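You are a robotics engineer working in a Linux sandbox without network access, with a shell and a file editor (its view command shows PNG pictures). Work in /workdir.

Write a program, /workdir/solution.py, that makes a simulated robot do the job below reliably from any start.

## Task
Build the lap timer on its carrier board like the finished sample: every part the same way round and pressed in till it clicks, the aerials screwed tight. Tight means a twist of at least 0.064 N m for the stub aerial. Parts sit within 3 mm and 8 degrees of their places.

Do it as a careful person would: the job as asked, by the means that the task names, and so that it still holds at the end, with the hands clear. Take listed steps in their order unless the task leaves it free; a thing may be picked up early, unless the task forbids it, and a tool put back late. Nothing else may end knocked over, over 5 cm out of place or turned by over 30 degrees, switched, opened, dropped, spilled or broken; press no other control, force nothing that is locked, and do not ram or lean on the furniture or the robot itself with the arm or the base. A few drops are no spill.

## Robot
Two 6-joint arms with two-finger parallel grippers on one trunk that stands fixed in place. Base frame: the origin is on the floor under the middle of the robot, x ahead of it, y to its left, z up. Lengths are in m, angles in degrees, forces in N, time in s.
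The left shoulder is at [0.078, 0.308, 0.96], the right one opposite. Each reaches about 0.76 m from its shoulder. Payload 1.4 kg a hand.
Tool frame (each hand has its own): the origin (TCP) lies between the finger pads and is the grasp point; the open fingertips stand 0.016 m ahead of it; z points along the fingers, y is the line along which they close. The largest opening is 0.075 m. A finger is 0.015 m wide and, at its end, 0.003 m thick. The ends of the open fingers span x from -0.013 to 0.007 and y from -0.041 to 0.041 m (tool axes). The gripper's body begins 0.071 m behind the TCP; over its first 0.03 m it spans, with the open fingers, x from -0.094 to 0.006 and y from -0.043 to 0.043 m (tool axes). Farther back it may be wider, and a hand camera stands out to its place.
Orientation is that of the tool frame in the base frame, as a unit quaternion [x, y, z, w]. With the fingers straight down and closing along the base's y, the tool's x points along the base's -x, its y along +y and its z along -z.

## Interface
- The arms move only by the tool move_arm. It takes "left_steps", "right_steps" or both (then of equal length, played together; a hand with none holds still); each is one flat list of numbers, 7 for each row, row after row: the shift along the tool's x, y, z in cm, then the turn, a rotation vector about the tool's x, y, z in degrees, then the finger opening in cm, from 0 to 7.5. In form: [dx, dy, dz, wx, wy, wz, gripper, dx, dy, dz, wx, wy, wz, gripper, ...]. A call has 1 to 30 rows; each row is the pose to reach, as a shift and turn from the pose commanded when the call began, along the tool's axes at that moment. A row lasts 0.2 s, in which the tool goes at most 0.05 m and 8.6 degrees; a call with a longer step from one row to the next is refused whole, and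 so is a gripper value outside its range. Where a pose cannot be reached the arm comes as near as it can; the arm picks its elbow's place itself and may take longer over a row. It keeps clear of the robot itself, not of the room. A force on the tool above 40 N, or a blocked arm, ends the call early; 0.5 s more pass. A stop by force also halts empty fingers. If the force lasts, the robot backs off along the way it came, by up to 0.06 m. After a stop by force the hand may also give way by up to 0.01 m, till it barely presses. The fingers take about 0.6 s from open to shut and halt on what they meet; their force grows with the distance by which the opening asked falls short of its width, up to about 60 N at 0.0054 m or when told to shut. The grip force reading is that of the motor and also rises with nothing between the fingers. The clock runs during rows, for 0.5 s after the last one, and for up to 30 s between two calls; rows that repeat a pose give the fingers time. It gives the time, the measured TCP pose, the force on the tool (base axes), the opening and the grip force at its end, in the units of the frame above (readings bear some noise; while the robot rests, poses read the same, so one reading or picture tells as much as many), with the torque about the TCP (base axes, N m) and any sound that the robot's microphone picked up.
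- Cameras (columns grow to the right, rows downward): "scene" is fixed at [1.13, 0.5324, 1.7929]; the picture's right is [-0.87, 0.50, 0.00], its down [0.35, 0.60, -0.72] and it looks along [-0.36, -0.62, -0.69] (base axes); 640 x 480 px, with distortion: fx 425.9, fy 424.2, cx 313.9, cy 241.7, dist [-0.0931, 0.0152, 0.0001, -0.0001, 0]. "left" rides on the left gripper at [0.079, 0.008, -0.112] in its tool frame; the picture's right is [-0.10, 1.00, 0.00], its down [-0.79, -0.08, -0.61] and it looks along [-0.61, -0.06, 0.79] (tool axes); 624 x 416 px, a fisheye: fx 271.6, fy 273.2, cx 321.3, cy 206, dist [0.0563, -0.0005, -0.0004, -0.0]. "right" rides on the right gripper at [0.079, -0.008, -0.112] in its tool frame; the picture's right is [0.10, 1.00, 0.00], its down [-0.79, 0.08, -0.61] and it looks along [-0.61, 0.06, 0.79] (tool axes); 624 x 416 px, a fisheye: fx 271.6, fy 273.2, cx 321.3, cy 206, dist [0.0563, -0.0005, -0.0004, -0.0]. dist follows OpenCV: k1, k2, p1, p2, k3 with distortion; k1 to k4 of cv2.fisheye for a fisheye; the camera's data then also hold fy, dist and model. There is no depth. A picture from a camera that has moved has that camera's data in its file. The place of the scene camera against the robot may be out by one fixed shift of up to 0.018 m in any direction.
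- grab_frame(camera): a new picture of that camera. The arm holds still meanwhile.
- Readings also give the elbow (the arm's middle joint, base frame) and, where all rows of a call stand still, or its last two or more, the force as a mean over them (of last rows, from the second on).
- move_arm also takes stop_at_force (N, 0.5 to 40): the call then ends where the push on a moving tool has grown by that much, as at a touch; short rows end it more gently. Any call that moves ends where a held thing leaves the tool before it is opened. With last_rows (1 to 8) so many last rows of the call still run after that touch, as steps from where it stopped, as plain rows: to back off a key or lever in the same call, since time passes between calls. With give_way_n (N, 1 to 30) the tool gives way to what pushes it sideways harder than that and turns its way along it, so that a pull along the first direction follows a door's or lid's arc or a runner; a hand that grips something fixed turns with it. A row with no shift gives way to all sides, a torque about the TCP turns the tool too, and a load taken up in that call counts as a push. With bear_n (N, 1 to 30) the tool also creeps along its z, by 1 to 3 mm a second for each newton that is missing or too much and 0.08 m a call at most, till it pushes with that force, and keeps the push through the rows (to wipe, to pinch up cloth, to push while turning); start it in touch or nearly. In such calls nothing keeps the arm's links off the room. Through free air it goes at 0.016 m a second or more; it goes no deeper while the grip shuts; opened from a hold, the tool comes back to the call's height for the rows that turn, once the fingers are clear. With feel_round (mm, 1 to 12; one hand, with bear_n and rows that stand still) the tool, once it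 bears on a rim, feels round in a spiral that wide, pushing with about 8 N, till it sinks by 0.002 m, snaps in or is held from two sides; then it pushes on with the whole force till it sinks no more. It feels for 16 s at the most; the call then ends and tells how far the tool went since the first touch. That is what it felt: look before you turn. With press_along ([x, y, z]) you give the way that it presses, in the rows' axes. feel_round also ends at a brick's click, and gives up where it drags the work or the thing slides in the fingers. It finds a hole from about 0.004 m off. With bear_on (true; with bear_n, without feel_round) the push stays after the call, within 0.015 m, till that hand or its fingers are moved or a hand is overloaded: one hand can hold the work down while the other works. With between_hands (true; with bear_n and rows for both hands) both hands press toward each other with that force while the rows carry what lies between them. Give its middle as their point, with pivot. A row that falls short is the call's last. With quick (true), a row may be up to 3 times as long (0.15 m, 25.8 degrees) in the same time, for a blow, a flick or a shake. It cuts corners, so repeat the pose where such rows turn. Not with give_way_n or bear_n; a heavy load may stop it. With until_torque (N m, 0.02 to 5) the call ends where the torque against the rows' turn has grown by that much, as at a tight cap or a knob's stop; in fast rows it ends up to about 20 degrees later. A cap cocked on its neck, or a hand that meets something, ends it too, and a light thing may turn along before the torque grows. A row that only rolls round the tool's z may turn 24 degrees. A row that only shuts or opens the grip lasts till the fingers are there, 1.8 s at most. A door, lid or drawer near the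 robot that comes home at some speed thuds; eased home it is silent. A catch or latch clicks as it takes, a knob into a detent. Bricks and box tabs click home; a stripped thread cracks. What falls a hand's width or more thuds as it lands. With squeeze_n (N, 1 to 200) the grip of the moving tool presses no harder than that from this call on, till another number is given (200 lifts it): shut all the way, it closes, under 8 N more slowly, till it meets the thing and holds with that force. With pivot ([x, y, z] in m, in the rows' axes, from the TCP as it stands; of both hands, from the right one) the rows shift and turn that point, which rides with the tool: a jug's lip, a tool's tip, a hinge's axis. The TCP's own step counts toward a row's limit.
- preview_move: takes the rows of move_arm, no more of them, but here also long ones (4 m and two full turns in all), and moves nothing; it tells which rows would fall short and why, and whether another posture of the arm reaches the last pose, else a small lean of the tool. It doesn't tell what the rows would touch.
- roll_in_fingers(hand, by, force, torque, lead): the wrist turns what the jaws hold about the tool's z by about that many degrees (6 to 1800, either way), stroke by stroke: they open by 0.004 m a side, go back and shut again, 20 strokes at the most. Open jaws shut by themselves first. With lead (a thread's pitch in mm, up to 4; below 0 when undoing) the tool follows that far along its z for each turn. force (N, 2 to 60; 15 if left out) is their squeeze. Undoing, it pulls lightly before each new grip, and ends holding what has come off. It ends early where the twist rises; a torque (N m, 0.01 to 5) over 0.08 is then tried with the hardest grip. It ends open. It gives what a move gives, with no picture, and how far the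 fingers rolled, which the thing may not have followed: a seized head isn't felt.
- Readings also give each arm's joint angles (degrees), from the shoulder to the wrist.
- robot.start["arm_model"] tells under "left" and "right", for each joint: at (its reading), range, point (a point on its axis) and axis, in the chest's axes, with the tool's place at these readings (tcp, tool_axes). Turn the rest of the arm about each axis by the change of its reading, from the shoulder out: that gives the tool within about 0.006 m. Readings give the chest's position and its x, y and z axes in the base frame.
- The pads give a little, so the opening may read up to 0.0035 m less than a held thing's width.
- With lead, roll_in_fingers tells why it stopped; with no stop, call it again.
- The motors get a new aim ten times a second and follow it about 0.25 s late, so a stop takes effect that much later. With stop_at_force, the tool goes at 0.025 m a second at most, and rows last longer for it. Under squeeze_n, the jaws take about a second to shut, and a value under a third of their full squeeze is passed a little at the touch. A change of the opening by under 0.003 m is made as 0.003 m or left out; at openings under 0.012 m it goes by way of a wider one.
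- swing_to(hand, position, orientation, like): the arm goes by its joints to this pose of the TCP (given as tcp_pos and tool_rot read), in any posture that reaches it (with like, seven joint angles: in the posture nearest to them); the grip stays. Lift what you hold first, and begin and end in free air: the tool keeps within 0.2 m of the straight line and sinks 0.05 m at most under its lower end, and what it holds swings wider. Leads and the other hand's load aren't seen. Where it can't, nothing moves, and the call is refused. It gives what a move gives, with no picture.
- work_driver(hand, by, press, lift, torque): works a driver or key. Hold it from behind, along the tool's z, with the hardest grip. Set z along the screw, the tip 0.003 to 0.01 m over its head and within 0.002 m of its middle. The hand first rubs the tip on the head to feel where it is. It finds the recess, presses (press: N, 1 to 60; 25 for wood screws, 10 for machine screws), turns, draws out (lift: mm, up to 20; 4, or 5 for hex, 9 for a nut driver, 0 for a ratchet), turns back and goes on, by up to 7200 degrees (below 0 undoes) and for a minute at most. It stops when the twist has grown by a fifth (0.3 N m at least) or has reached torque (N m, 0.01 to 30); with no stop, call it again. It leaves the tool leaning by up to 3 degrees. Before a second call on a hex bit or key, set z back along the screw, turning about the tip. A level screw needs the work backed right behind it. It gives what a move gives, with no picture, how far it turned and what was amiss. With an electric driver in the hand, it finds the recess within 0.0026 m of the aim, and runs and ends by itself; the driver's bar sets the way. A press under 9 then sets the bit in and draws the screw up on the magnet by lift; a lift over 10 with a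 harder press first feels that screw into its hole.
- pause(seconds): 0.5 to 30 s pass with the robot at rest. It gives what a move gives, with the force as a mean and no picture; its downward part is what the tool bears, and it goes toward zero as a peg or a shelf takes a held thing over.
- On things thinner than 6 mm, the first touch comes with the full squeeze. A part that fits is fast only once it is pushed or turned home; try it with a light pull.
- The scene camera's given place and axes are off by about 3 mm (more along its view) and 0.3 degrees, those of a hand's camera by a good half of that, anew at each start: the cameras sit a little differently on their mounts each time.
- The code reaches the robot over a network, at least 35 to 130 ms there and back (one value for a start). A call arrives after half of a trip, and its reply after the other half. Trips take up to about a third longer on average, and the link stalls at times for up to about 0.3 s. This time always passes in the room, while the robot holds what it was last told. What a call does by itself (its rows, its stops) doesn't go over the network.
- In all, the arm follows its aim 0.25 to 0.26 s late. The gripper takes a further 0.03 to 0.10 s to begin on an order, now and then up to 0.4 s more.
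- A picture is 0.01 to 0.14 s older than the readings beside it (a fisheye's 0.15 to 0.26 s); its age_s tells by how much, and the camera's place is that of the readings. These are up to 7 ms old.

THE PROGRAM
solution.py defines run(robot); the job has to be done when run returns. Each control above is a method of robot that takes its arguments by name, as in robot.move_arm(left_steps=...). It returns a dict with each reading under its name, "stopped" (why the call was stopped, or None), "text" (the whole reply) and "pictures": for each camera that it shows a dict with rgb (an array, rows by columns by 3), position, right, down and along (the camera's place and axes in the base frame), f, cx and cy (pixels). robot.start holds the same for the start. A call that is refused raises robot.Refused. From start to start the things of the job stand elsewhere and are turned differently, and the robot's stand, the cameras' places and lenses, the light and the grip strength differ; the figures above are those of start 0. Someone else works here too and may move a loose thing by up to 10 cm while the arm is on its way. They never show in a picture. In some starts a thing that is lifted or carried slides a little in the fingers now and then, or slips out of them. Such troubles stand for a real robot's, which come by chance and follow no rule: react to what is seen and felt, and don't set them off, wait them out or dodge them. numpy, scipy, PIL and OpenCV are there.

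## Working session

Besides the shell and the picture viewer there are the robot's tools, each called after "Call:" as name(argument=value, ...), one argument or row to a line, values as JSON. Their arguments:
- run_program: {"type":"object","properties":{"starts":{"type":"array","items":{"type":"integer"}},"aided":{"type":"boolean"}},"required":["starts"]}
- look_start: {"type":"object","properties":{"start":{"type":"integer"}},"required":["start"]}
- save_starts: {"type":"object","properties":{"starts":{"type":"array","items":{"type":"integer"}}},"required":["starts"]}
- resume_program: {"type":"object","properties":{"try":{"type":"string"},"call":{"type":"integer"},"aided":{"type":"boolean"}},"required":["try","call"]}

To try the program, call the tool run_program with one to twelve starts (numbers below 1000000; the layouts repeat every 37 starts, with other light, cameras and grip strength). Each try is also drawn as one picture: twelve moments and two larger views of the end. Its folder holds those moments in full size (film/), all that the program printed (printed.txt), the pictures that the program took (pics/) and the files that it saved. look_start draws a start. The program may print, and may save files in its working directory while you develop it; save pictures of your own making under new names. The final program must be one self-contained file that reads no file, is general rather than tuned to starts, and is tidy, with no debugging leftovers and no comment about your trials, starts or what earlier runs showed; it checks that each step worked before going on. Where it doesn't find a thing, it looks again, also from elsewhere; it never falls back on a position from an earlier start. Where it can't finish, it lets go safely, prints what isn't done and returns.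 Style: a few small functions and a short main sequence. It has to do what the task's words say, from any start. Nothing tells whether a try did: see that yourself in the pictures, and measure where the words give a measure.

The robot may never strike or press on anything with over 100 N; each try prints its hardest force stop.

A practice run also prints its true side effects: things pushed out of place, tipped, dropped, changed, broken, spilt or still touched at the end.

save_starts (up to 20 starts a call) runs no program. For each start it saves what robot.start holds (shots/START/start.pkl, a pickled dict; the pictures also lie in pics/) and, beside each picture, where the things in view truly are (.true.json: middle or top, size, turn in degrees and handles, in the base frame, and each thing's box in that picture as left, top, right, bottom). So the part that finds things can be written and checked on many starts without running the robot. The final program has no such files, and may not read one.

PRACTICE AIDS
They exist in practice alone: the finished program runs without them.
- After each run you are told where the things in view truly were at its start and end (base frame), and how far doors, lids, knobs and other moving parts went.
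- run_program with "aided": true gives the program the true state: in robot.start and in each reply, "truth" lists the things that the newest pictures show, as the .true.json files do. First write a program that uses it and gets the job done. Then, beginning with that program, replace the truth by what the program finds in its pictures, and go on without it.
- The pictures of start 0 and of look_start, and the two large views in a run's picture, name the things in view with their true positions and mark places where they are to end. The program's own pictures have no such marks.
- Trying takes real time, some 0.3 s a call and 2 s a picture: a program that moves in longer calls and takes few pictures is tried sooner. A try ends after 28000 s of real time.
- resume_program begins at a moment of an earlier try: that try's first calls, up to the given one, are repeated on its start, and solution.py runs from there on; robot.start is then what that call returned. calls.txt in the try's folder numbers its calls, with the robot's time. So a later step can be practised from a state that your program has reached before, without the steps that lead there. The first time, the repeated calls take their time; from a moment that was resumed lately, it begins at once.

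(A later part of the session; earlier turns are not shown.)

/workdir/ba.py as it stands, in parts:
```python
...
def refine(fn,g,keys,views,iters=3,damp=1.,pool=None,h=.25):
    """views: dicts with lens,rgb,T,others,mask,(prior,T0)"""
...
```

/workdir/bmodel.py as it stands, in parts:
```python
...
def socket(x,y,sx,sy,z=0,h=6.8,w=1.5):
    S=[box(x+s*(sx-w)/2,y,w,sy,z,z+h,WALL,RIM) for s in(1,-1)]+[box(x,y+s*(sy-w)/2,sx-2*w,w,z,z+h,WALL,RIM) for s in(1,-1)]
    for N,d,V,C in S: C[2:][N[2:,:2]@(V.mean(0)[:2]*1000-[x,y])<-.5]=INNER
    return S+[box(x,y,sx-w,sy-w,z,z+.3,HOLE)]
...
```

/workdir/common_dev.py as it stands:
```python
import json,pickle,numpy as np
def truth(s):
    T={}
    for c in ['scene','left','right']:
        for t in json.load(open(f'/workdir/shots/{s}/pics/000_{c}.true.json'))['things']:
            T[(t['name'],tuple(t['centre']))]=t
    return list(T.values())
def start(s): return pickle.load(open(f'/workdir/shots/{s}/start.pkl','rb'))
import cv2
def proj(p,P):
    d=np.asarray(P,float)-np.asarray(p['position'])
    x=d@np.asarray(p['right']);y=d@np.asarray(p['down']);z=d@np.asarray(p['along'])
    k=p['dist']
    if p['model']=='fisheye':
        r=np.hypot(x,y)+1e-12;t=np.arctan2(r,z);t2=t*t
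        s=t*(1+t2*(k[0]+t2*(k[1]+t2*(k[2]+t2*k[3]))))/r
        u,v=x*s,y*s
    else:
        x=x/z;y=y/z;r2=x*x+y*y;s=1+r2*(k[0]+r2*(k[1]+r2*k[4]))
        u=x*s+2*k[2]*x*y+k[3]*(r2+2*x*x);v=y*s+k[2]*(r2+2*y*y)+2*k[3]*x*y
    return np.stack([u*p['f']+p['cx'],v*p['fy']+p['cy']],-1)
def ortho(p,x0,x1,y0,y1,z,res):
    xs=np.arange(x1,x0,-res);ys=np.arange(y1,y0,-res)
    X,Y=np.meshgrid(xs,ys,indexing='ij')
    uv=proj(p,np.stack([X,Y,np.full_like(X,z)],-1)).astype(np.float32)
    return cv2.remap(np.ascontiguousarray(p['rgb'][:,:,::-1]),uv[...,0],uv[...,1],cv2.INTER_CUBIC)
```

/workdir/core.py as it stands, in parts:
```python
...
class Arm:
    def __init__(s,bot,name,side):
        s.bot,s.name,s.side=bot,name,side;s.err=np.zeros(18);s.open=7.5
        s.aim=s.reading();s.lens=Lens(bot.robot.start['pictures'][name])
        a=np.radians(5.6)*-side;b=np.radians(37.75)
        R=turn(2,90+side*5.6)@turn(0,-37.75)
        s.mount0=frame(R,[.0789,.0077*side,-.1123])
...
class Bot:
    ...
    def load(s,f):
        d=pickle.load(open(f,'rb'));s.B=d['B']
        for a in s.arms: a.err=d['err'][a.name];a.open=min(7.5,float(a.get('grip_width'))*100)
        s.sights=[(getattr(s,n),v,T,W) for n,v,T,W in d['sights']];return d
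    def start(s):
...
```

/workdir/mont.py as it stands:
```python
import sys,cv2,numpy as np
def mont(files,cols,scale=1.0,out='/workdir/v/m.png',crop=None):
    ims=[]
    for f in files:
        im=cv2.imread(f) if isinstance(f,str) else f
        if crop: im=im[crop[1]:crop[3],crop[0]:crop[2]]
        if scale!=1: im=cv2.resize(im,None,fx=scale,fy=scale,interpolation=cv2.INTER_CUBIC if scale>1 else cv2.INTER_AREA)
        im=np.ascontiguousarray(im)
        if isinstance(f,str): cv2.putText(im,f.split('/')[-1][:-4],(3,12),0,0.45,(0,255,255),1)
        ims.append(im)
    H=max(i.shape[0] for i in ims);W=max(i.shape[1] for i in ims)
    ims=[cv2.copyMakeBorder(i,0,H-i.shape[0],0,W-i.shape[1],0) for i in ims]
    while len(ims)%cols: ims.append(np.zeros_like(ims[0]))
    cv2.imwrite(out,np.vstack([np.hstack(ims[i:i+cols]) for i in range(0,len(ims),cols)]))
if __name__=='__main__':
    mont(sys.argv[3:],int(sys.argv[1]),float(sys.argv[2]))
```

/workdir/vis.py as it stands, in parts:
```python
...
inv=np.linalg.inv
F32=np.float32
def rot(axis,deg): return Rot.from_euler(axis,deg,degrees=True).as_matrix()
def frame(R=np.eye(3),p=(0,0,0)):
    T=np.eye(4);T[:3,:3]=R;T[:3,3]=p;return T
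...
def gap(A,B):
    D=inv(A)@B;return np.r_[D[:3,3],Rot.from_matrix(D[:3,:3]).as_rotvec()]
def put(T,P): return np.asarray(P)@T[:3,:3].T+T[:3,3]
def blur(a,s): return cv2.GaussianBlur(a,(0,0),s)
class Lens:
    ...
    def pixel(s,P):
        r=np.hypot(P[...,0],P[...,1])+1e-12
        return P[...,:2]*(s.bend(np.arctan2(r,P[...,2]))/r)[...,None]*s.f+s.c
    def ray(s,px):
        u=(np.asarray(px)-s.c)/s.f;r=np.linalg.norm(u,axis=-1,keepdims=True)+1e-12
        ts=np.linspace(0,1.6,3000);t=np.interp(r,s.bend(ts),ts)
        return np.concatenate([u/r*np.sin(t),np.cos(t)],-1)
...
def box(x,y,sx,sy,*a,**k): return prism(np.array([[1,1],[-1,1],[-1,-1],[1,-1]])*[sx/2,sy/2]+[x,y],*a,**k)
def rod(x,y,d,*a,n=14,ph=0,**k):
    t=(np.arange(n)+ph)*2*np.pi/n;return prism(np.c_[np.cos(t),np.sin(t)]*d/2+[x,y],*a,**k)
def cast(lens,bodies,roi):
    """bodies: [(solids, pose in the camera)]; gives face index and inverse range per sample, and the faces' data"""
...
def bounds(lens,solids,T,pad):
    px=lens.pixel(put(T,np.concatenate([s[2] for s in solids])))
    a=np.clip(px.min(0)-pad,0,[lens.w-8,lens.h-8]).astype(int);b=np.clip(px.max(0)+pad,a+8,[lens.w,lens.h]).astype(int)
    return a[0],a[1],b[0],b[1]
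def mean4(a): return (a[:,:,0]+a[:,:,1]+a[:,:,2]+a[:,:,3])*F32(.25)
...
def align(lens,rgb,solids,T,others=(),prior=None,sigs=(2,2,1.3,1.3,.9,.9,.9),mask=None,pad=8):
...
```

View /workdir/v/m.png

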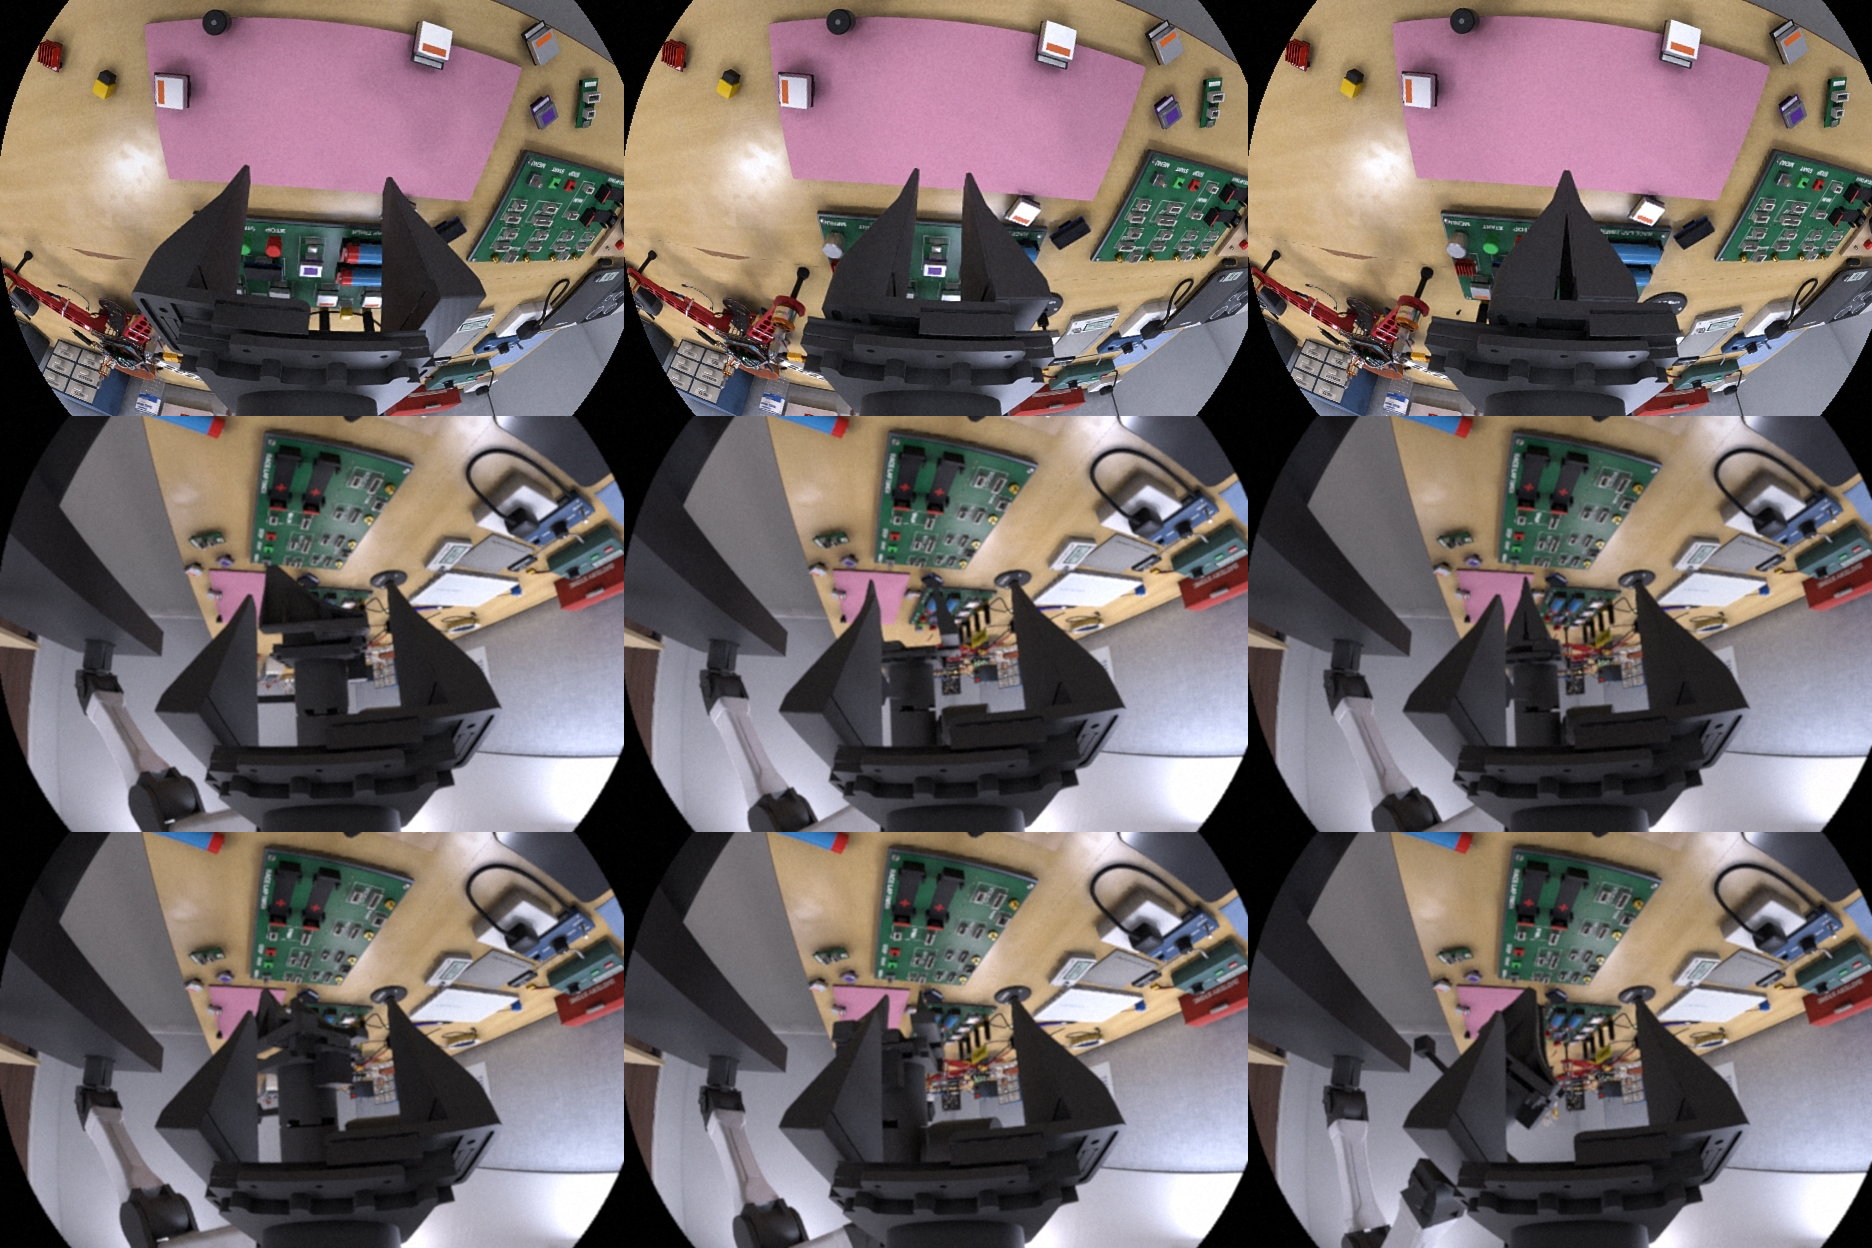

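```bash
cd /workdir; cat > dv.py <<'E'
from core import *
from mont import mont
import common_dev
LENS=Lens(common_dev.start(0)['pictures']['left'])
def plane_view(v,T,a0,a1,b0,b1,res,gamma=1,gridmm=10):
    """view on the plane of T's x (right) and y (up), mm"""
    A,Bb=np.meshgrid(np.arange(a0,a1,res),np.arange(b1,b0,-res))
    uv=LENS.pixel(put(inv(v['cam'])@T,np.stack([A,Bb,0*A],-1)/1000)).astype(F32)
    im=cv2.remap(np.ascontiguousarray(v['rgb'][:,:,::-1]),uv[...,0],uv[...,1],cv2.INTER_CUBIC)
    im=(255*(im/255.)**gamma).astype(np.uint8)
    if gridmm:
        for a in range(int(np.ceil(a0/gridmm))*gridmm,int(a1),gridmm):
            for b in range(int(np.ceil(b0/gridmm))*gridmm,int(b1),gridmm):
                cv2.circle(im,(int((a-a0)/res),int((b1-b)/res)),2 if a==0 or b==0 else 1,(0,255,255) if a%50==0 and b%50==0 else (255,255,0),-1)
    return im
def zoom(v,P,half,size=300,up=(0,0,1),cam=None):
    """pinhole close-up on world point P, half-width in m"""
    C=v['cam'] if cam is None else cam;z=np.array(P)-C[:3,3];z/=np.linalg.norm(z);x=np.cross(z,up);x/=np.linalg.norm(x);y=np.cross(x,z)
    h=half*1000;return plane_view(dict(v,cam=C),frame(np.stack([x,y,-z],1),P),-h,h,-h,h,2*h/size,gridmm=0)[:size,:size]
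E
python3 - <<'E'
from dv import *
L=pickle.load(open('runs/006_start33/log.pkl','rb'))['log']
XZ=np.array([[1,0,0],[0,0,-1],[0,1,0.]]).T;YZ=np.array([[0,1,0],[0,0,-1],[-1,0,0.]]).T
ims=[plane_view(L[12],L[12]['hands']['right']@frame(XZ,[0,.01,0]),-110,40,-25,125,.25,.6),
plane_view(L[14],L[14]['hands']['right']@frame(YZ,[0,0,0]),-75,75,-25,125,.25,.6),
plane_view(L[19],L[19]['hands']['right']@frame(XZ,[0,-.008,0]),-30,120,-10,140,.25,.6)]
mont(ims,3,1)
E
```

```text
(no output)
```

View /workdir/v/m.png

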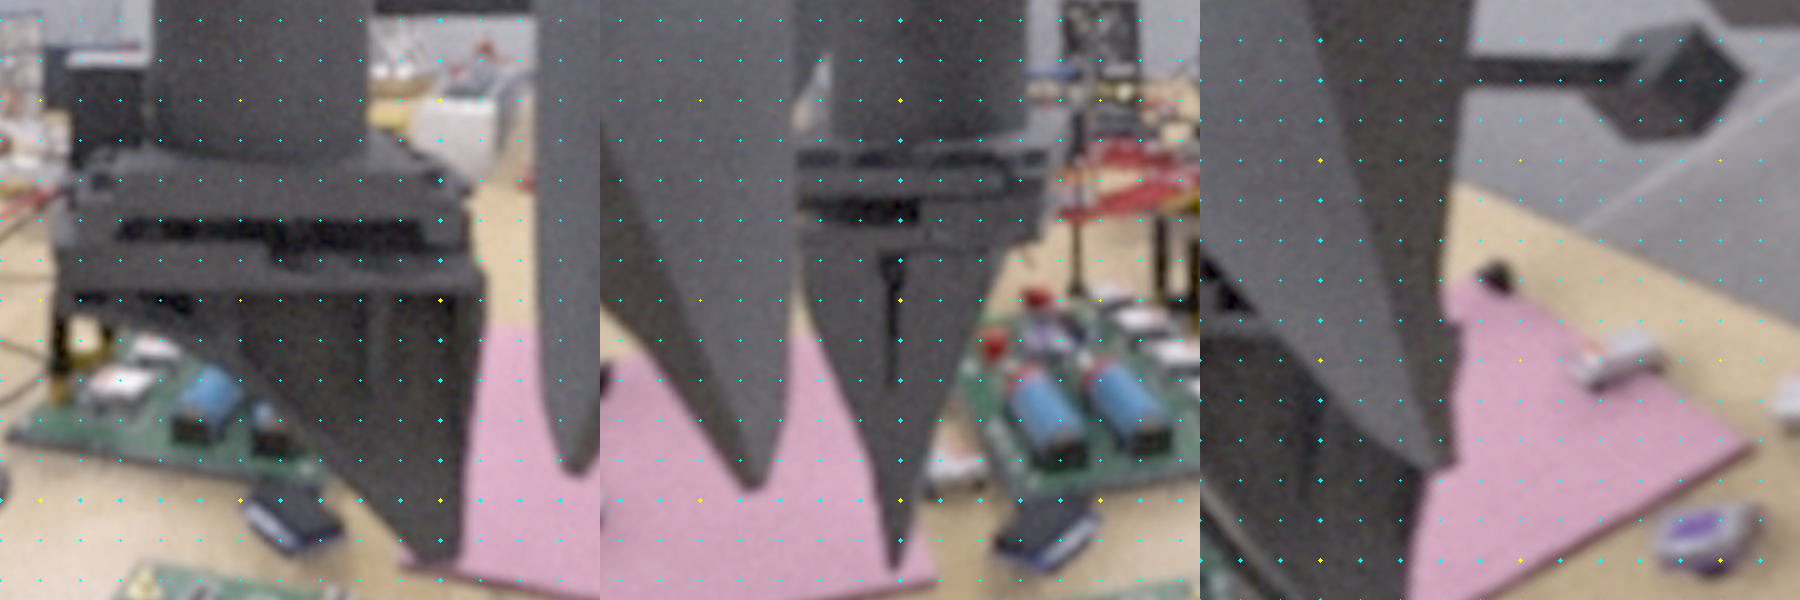

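```bash
cd /workdir; python3 - <<'E'
from dv import *
L=pickle.load(open('runs/006_start33/log.pkl','rb'))['log']
th={}
for t in common_dev.truth(33): th.setdefault(t['name'],t)
ims=[]
for v in L[24:]:
    t=th[v['tag']];ims.append(zoom(v,t['centre'],max(max(t['size'])*.72,.02),220))
ims=[ims[j*5+i] for i in range(5) for j in range(9)]
mont(ims,9,1)
E
```

```text
(no output)
```

View /workdir/v/m.png

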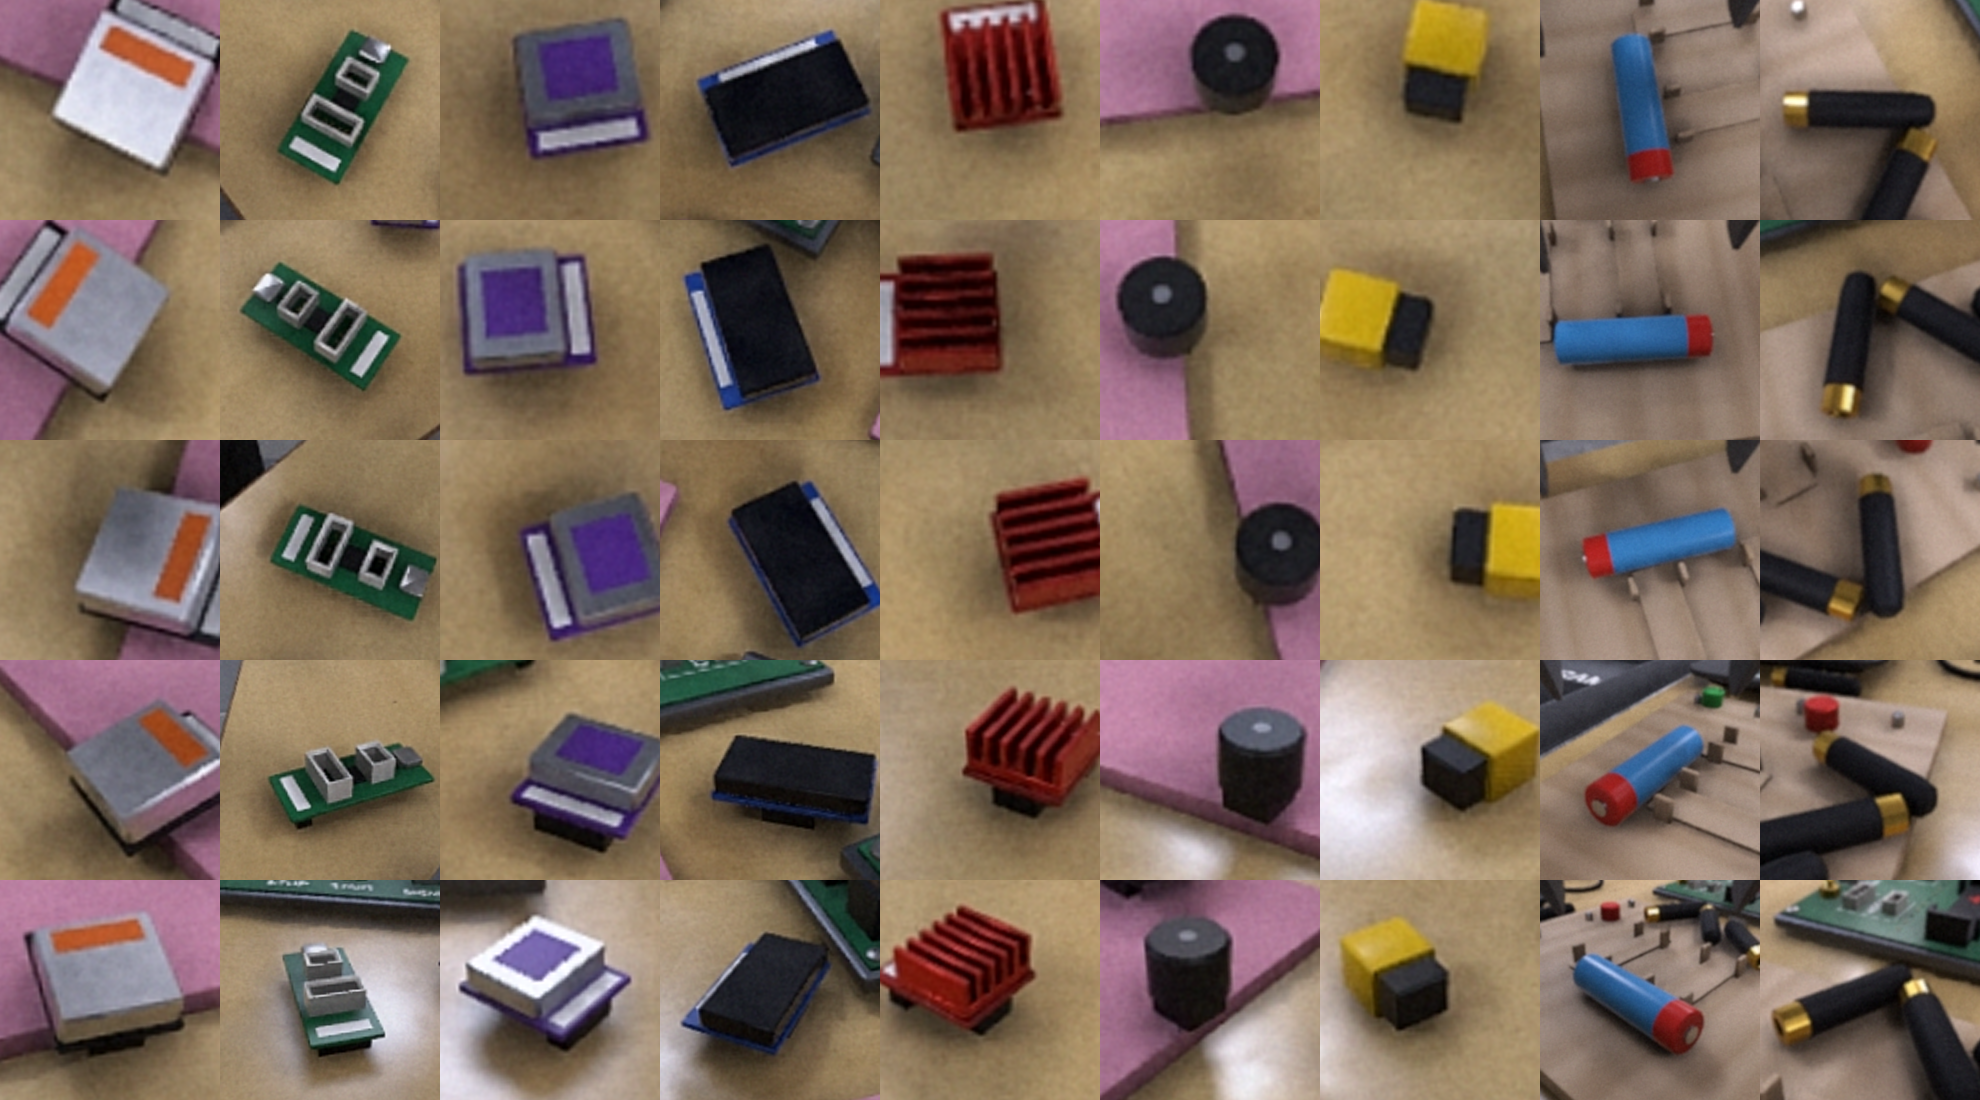

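```bash
cd /workdir; cat > pm0.py <<'E'
from vis import *
from bmodel import *
PIN=(22,22,22);WHITE=(190,190,195);CAN=(150,148,152);CANS=(125,115,105)
def module(g,sx,sy,d,l,s,c):
    z=g['hh'];return [box(d,0,g['hw'],l,0,z,PIN),box(-d,0,g['hw'],s,0,z,PIN),box(0,0,sx,sy,z,z+g['pt'],c),box(g['wx'],0,g['ww'],g['wl'],z,z+g['pt']+.2,WHITE)]
def receiver(g): return module(g,g['sx'],g['sy'],10,18,11,(25,25,28))+[box(g['cx'],0,g['cl'],g['cw'],8,g['h'],CANS,CAN),box(g['ox'],0,g['ol'],g['ow'],8,g['h']+.1,(200,90,35))]
def processor(g): return module(g,g['sx'],g['sy'],19,16,10,(25,95,50))+socket(g['a'],0,8.05,g['al'],8.1,g['sh'])+socket(g['b'],0,8.05,g['bl'],8.1,g['sh'])+[box(g['ux'],0,g['ul'],g['uw'],8,g['uh'],CANS,CAN),box(g['kx'],0,g['ks'],g['ks'],8,9,PIN)]
def logger(g): return module(g,g['sx'],g['sy'],8,15,9,(70,35,115))+[box(g['cx'],0,g['cl'],g['cw'],8,g['h'],CANS,(120,120,128)),box(g['ox'],0,g['ol'],g['ow'],8,g['h']+.1,(80,45,150))]
def display(g): return module(g,g['sx'],g['sy'],9,26,14,(22,50,120))+[box(g['cx'],0,g['cl'],g['cw'],8,g['h'],(25,22,22),(22,22,28))]
def power(g): return module(g,g['sx'],g['sy'],8,15,9,(135,28,25))+[box(g['cx'],k*g['fp'],g['cl'],g['fw'],8,g['h'],(75,12,12),(140,32,28)) for k in range(-2,3)]+[box(g['cx'],0,g['cl'],g['fp']*4,8,g['fb'],(50,8,8))]
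def buzzer(g): return [box(0,0,g['px'],g['py'],0,g['hh'],(23,22,22)),rod(0,0,g['d'],g['hh'],g['h'],(38,35,36),(42,42,46),n=20),rod(0,0,g['dd'],g['hh'],g['h']+.1,(95,95,102),n=8)]
def fuse(g): return [box(0,0,g['px'],g['py'],0,g['hh'],(32,32,34)),box(0,0,g['sx'],g['sy'],g['hh'],g['h'],(190,150,25))]
def cell(g):
    T=frame(rot('x',90));return [rod(0,0,g['d'],-32.5,g['r'],(60,125,185),T=T,n=16),rod(0,0,g['d2'],g['r'],g['e'],(175,30,35),T=T,n=16),rod(0,0,g['bd'],0,g['be'],CAN,T=T,n=8)]
def aerial(g): return [rod(0,0,g['nd'],0,g['nh'],(190,145,50),bottom=(90,60,20),n=12),rod(0,0,g['d'],g['nh'],g['h'],(32,31,34),n=14),rod(0,0,g['td'],g['nh'],g['th'],(32,31,34),n=14)]
M=dict(hh=6.5,hw=4.5,pt=1.6)
PM={'video receiver module':(receiver,dict(M,sx=28,sy=24,wx=11.5,ww=3,wl=20,cx=-2,cl=22,cw=22,h=15,ox=4.5,ol=5,ow=16)),
'green processor module':(processor,dict(M,sx=48,sy=22,wx=20.5,ww=4,wl=16,a=8,al=18.6,b=-8,bl=12.6,sh=6.8,ux=-20,ul=7,uw=8,uh=11,kx=0,ks=7)),
'purple logger module':(logger,dict(M,sx=24,sy=22,wx=9.5,ww=3,wl=18,cx=-2,cl=18,cw=19,h=13,ox=-2,ol=11,ow=12)),
'blue display module':(display,dict(M,sx=26,sy=40,wx=10.5,ww=3,wl=30,cx=-2,cl=20,cw=38,h=14)),
'red power module':(power,dict(M,sx=24,sy=20,wx=9.5,ww=3,wl=16,cx=-2,cl=17,fp=3.6,fw=1.4,h=16,fb=10)),
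'round buzzer':(buzzer,dict(px=10,py=10,hh=7,d=16,h=17,dd=3.5)),
'yellow fuse':(fuse,dict(px=9,py=11,hh=7,sx=12,sy=14,h=20)),
'round cell':(cell,dict(d=18,d2=18.2,r=21,e=32,bd=7,be=33)),
'stub aerial':(aerial,dict(nd=11,nh=9,d=13,h=47,td=9,th=50))}
def slide(lens,rgb,S,T,reach,mask=None):
    x0,y0,x1,y1=roi=bounds(lens,S,T,4)
    face,near,cols,own,nor=cast(lens,[(S,T)],roi)
    I=cv2.copyMakeBorder(rgb,*[reach]*4,cv2.BORDER_REPLICATE)[y0:y1+2*reach,x0:x1+2*reach].astype(F32)
    cols[0]=np.median(I.reshape(-1,3),0);R=blur(mean4(cols[face]),1)
    sc=cv2.matchTemplate(blur(I,.7),R,cv2.TM_CCOEFF_NORMED);_,best,_,at=cv2.minMaxLoc(sc)
    r=np.linalg.norm(T[:3,3]);return frame(T[:3,:3],lens.ray(lens.pixel(T[:3,3])+at-reach)*r),best
def overlay(lens,rgb,S,T,others=(),k=4,pad=10):
    x0,y0,x1,y1=roi=bounds(lens,S,T,pad)
    face,near,cols,own,nor=cast(lens,[(S,T),*others],roi);cols[0]=(170,140,100)
    R=mean4(cols[face]).astype(np.uint8);I=rgb[y0:y1,x0:x1]
    return np.ascontiguousarray(cv2.resize(np.vstack([I,R])[:,:,::-1],None,fx=k,fy=k,interpolation=cv2.INTER_CUBIC))
E
cat > t5.py <<'E'
from dv import *
from pm0 import *
from ba import refine
import sys
L=pickle.load(open('runs/006_start33/log.pkl','rb'))['log']
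th={}
for t in common_dev.truth(33): th.setdefault(t['name'],t)
def guesses(t,name):
    fn,g=PM[name];h=t['size'][2]*500;c=frame(p=t['centre'])
    if name=='round cell': return [c@frame(rot('z',t['yaw']+a)) for a in(90,-90)]
    if t['tilt']==90: return [c@frame(rot('z',t['yaw']+a)@rot('y',90))@frame(p=[0,0,-h/1000]) for a in(0,90,180,270)]
    if name=='round buzzer': return [c@frame(rot('z',t['yaw']),[0,0,-h/1000])]
    return [c@frame(rot('z',t['yaw']+a),[0,0,-h/1000]) for a in(0,90,180,270)]
th['video receiver module']=common_dev.truth(33)[1]
ims=[];out={}
for name in list(PM)[int(sys.argv[1])::2]:
    fn,g=PM[name];S=fn(g);t=th[name];V=[]
    views=[v for v in L if v['tag']==name] if 'video' not in name else [L[i] for i in (6,49,50,51,52,53,54,55,56,57,58)]
    for v in views:
        G=guesses(t,name)
        px=LENS.pixel(put(inv(v['cam']),t['centre']))
        if not(60<px[0]<560 and 25<px[1]<200): continue
        c=[slide(LENS,v['rgb'],S,inv(v['cam'])@T,28) for T in G];k=int(np.argmax([x[1] for x in c]));T0=c[k][0]
        W=np.diag(1/(np.r_[3,3,3,1.5,1.5,3]/U)**2)
        T,H,s=align(LENS,v['rgb'],S,T0,prior=W,mask=M0[v['h']]);print(name,k,round(c[k][1],2),gap(T0,T)*U)
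        V.append(dict(lens=LENS,rgb=v['rgb'],T=T,T0=T0,prior=W,mask=M0[v['h']]))
    fixed={'sx','sy','h','d','hw'} if name not in('stub aerial',) else {'th','d'}
    g=refine(fn,g,[k for k in g if k not in fixed],V,iters=6,damp=2);out[name]=g
    ims+=[cv2.resize(overlay(LENS,v['rgb'],fn(g),v['T']),(180,360)) for v in V[:5]]+[np.zeros((360,180,3),np.uint8)]*(5-len(V))
mont(ims,10,1,out=f'v/m{sys.argv[1]}.png')
E
export OMP_NUM_THREADS=1; time (python3 t5.py 0 > o0.txt 2>&1 & python3 t5.py 1 > o1.txt 2>&1; wait); grep -v " w 0" o0.txt o1.txt | cut -c8-; python3 mont.py 1 1 v/m0.png v/m1.png
```

```text
video receiver module 1 0.74 [ 1.97  1.08 -4.06 -0.93  1.17  0.47]
video receiver module 1 0.65 [ 1.54  3.4  -4.87  0.19 -0.14  0.35]
video receiver module 1 0.55 [ 2.59  1.02 -3.56 -1.09  0.46 -0.07]
video receiver module 1 0.7 [-0.25  0.54 -3.22 -1.08 -1.84 -0.12]
video receiver module 1 0.63 [-0.85  5.55 -2.34 -0.07 -0.02  0.54]
video receiver module 1 0.67 [ 3.55  4.08 -2.36  0.19  0.52  0.79]
video receiver module 1 0.68 [-0.52  0.49 -3.57 -1.52 -2.25 -0.14]
video receiver module 1 0.82 [-0.1  -0.27  0.55  0.81 -0.32 -0.23]
video receiver module 1 0.6 [-1.82  2.9  -1.38  0.69 -0.72 -0.74]
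{'hh': 6.21, 'pt': 1.7, 'wx': 11.66, 'ww': 3.32, 'wl': 20.1, 'cx': -2.05, 'cl': 21.25, 'cw': 22.14, 'ox': 4.42, 'ol': 4.95, 'ow': 17.0}
purple logger module 1 0.74 [-1.08  0.43 -4.57  0.74 -0.79  0.31]
purple logger module 1 0.82 [ 0.2   1.44 -2.4   1.23  0.46  0.17]
purple logger module 1 0.81 [ 0.22 -0.21  0.91 -0.94  0.41  0.35]
purple logger module 1 0.81 [-0.7  -1.22 -0.88 -1.01 -1.48  0.81]
purple logger module 1 0.42 [-1.44  2.33 -1.19  0.92  0.67 -0.46]
{'hh': 6.33, 'pt': 1.37, 'wx': 9.29, 'ww': 3.31, 'wl': 18.7, 'cx': -2.16, 'cl': 16.53, 'cw': 20.78, 'ox': -2.01, 'ol': 10.97, 'ow': 13.13}
red power module 1 0.87 [ 0.6  -1.14 -1.3  -0.58 -0.32 -0.25]
red power module 1 0.89 [-0.39  0.79  0.84  3.34 -0.79  0.41]
red power module 1 0.87 [ 0.28  0.47 -1.04 -3.39 -2.31 -1.18]
red power module 1 0.84 [-0.36 -0.38  0.03 -1.71  0.67  0.89]
red power module 1 0.83 [ 0.45 -0.94 -0.19 -0.52  1.6  -1.14]
{'hh': 5.4, 'pt': 2.98, 'wx': 9.11, 'ww': 3.31, 'wl': 16.58, 'cx': -3.05, 'cl': 17.2, 'fp': 3.53, 'fw': 1.14, 'fb': 9.97}
yellow fuse 3 0.89 [ 3.44  0.15  1.04 -0.04  0.18 -0.46]
yellow fuse 3 0.88 [ 2.78 -0.77  0.46 -0.67  0.75  0.4 ]
yellow fuse 3 0.86 [ 2.91  1.39  0.02  0.08 -0.06 -1.46]
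yellow fuse 3 0.82 [ 3.29  3.62  3.47  0.08  0.43 -2.32]
yellow fuse 3 0.83 [ 2.62 -1.42  2.83  0.64  0.61  0.06]
{'px': 9.21, 'py': 11.08, 'hh': 6.84}
stub aerial 3 0.82 [-2.21  0.18  0.72  0.28 -0.61 -1.  ]
stub aerial 1 0.78 [2.04 1.46 0.79 0.69 1.14 0.9 ]
stub aerial 1 0.82 [ 4.33  0.83 -0.94  0.95 -0.44  1.05]
stub aerial 1 0.63 [ 0.74  1.35  0.14  1.03 -1.03  4.55]
stub aerial 1 0.56 [-1.8  -0.76 -0.38  0.62  0.18  4.59]
{'nd': 11.43, 'nh': 8.15, 'h': 47.63, 'td': 7.43}
green processor module 1 0.76 [-0.32 -0.76 -2.93 -0.06 -0.58 -0.39]
green processor module 1 0.75 [-0.02  0.77 -2.03  0.08  0.74 -0.16]
green processor module 1 0.86 [ 0.79 -0.96 -1.06 -0.51 -0.02  0.07]
green processor module 1 0.76 [ 0.01 -1.65 -0.96  0.73 -0.14 -0.74]
green processor module 1 0.64 [-2.88  1.38 -2.63  0.01 -0.32 -0.92]
{'hh': 5.93, 'pt': 1.84, 'wx': 19.0, 'ww': 4.15, 'wl': 16.37, 'a': 7.94, 'al': 17.74, 'b': -8.17, 'bl': 11.76, 'sh': 6.74, 'ux': -20.12, 'ul': 6.81, 'uw': 8.32, 'uh': 10.8, 'kx': 0.46, 'ks': 8.69}
blue display module 1 0.89 [ 0.99 -0.49 -2.8  -0.03 -0.33  0.53]
blue display module 1 0.89 [-0.05 -1.62 -3.43 -0.94 -0.9   0.3 ]
blue display module 1 0.92 [ 0.5   0.26 -2.37 -0.76 -1.88  0.37]
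blue display module 1 0.82 [ 2.49  0.68 -1.24  0.58  2.5   1.27]
blue display module 1 0.76 [ 0.39 -0.02 -0.04  0.6   0.03  0.9 ]
{'hh': 5.81, 'pt': 2.44, 'wx': 10.58, 'ww': 3.11, 'wl': 28.47, 'cx': -2.32, 'cl': 20.0, 'cw': 38.94}
round buzzer 0 0.87 [-0.08  1.25 -4.15 -0.64 -0.06  0.5 ]
round buzzer 0 0.9 [ 0.91 -0.29 -3.13 -0.18  0.85 -0.96]
round buzzer 0 0.9 [-0.25 -0.5  -0.93  0.04 -0.85  1.03]
round buzzer 0 0.73 [-1.11  1.43 -0.78 -1.24 -0.37  0.45]
round buzzer 0 0.77 [ 2.95  2.65 -1.74 -1.04  0.55 -1.03]
{'px': 10.12, 'py': 10.43, 'hh': 6.81, 'dd': 3.27}
round cell 0 0.79 [ 0.56  0.75 -3.98 -0.95  0.44 -0.35]
round cell 0 0.82 [ 0.69 -0.03 -2.19  1.6   1.56  0.31]
round cell 0 0.86 [-2.54 -0.13 -5.18  0.23 -0.65  0.13]
round cell 0 0.64 [-3.22  3.34 -3.07  0.02 -0.05  0.28]
round cell 0 0.52 [ 2.35  1.77 -1.97  0.82 -0.95  0.88]
{'d2': 18.11, 'r': 21.41, 'e': 31.68, 'bd': 6.92, 'be': 33.36}
real	0m11.269s
user	0m19.862s
sys	0m0.507s
```

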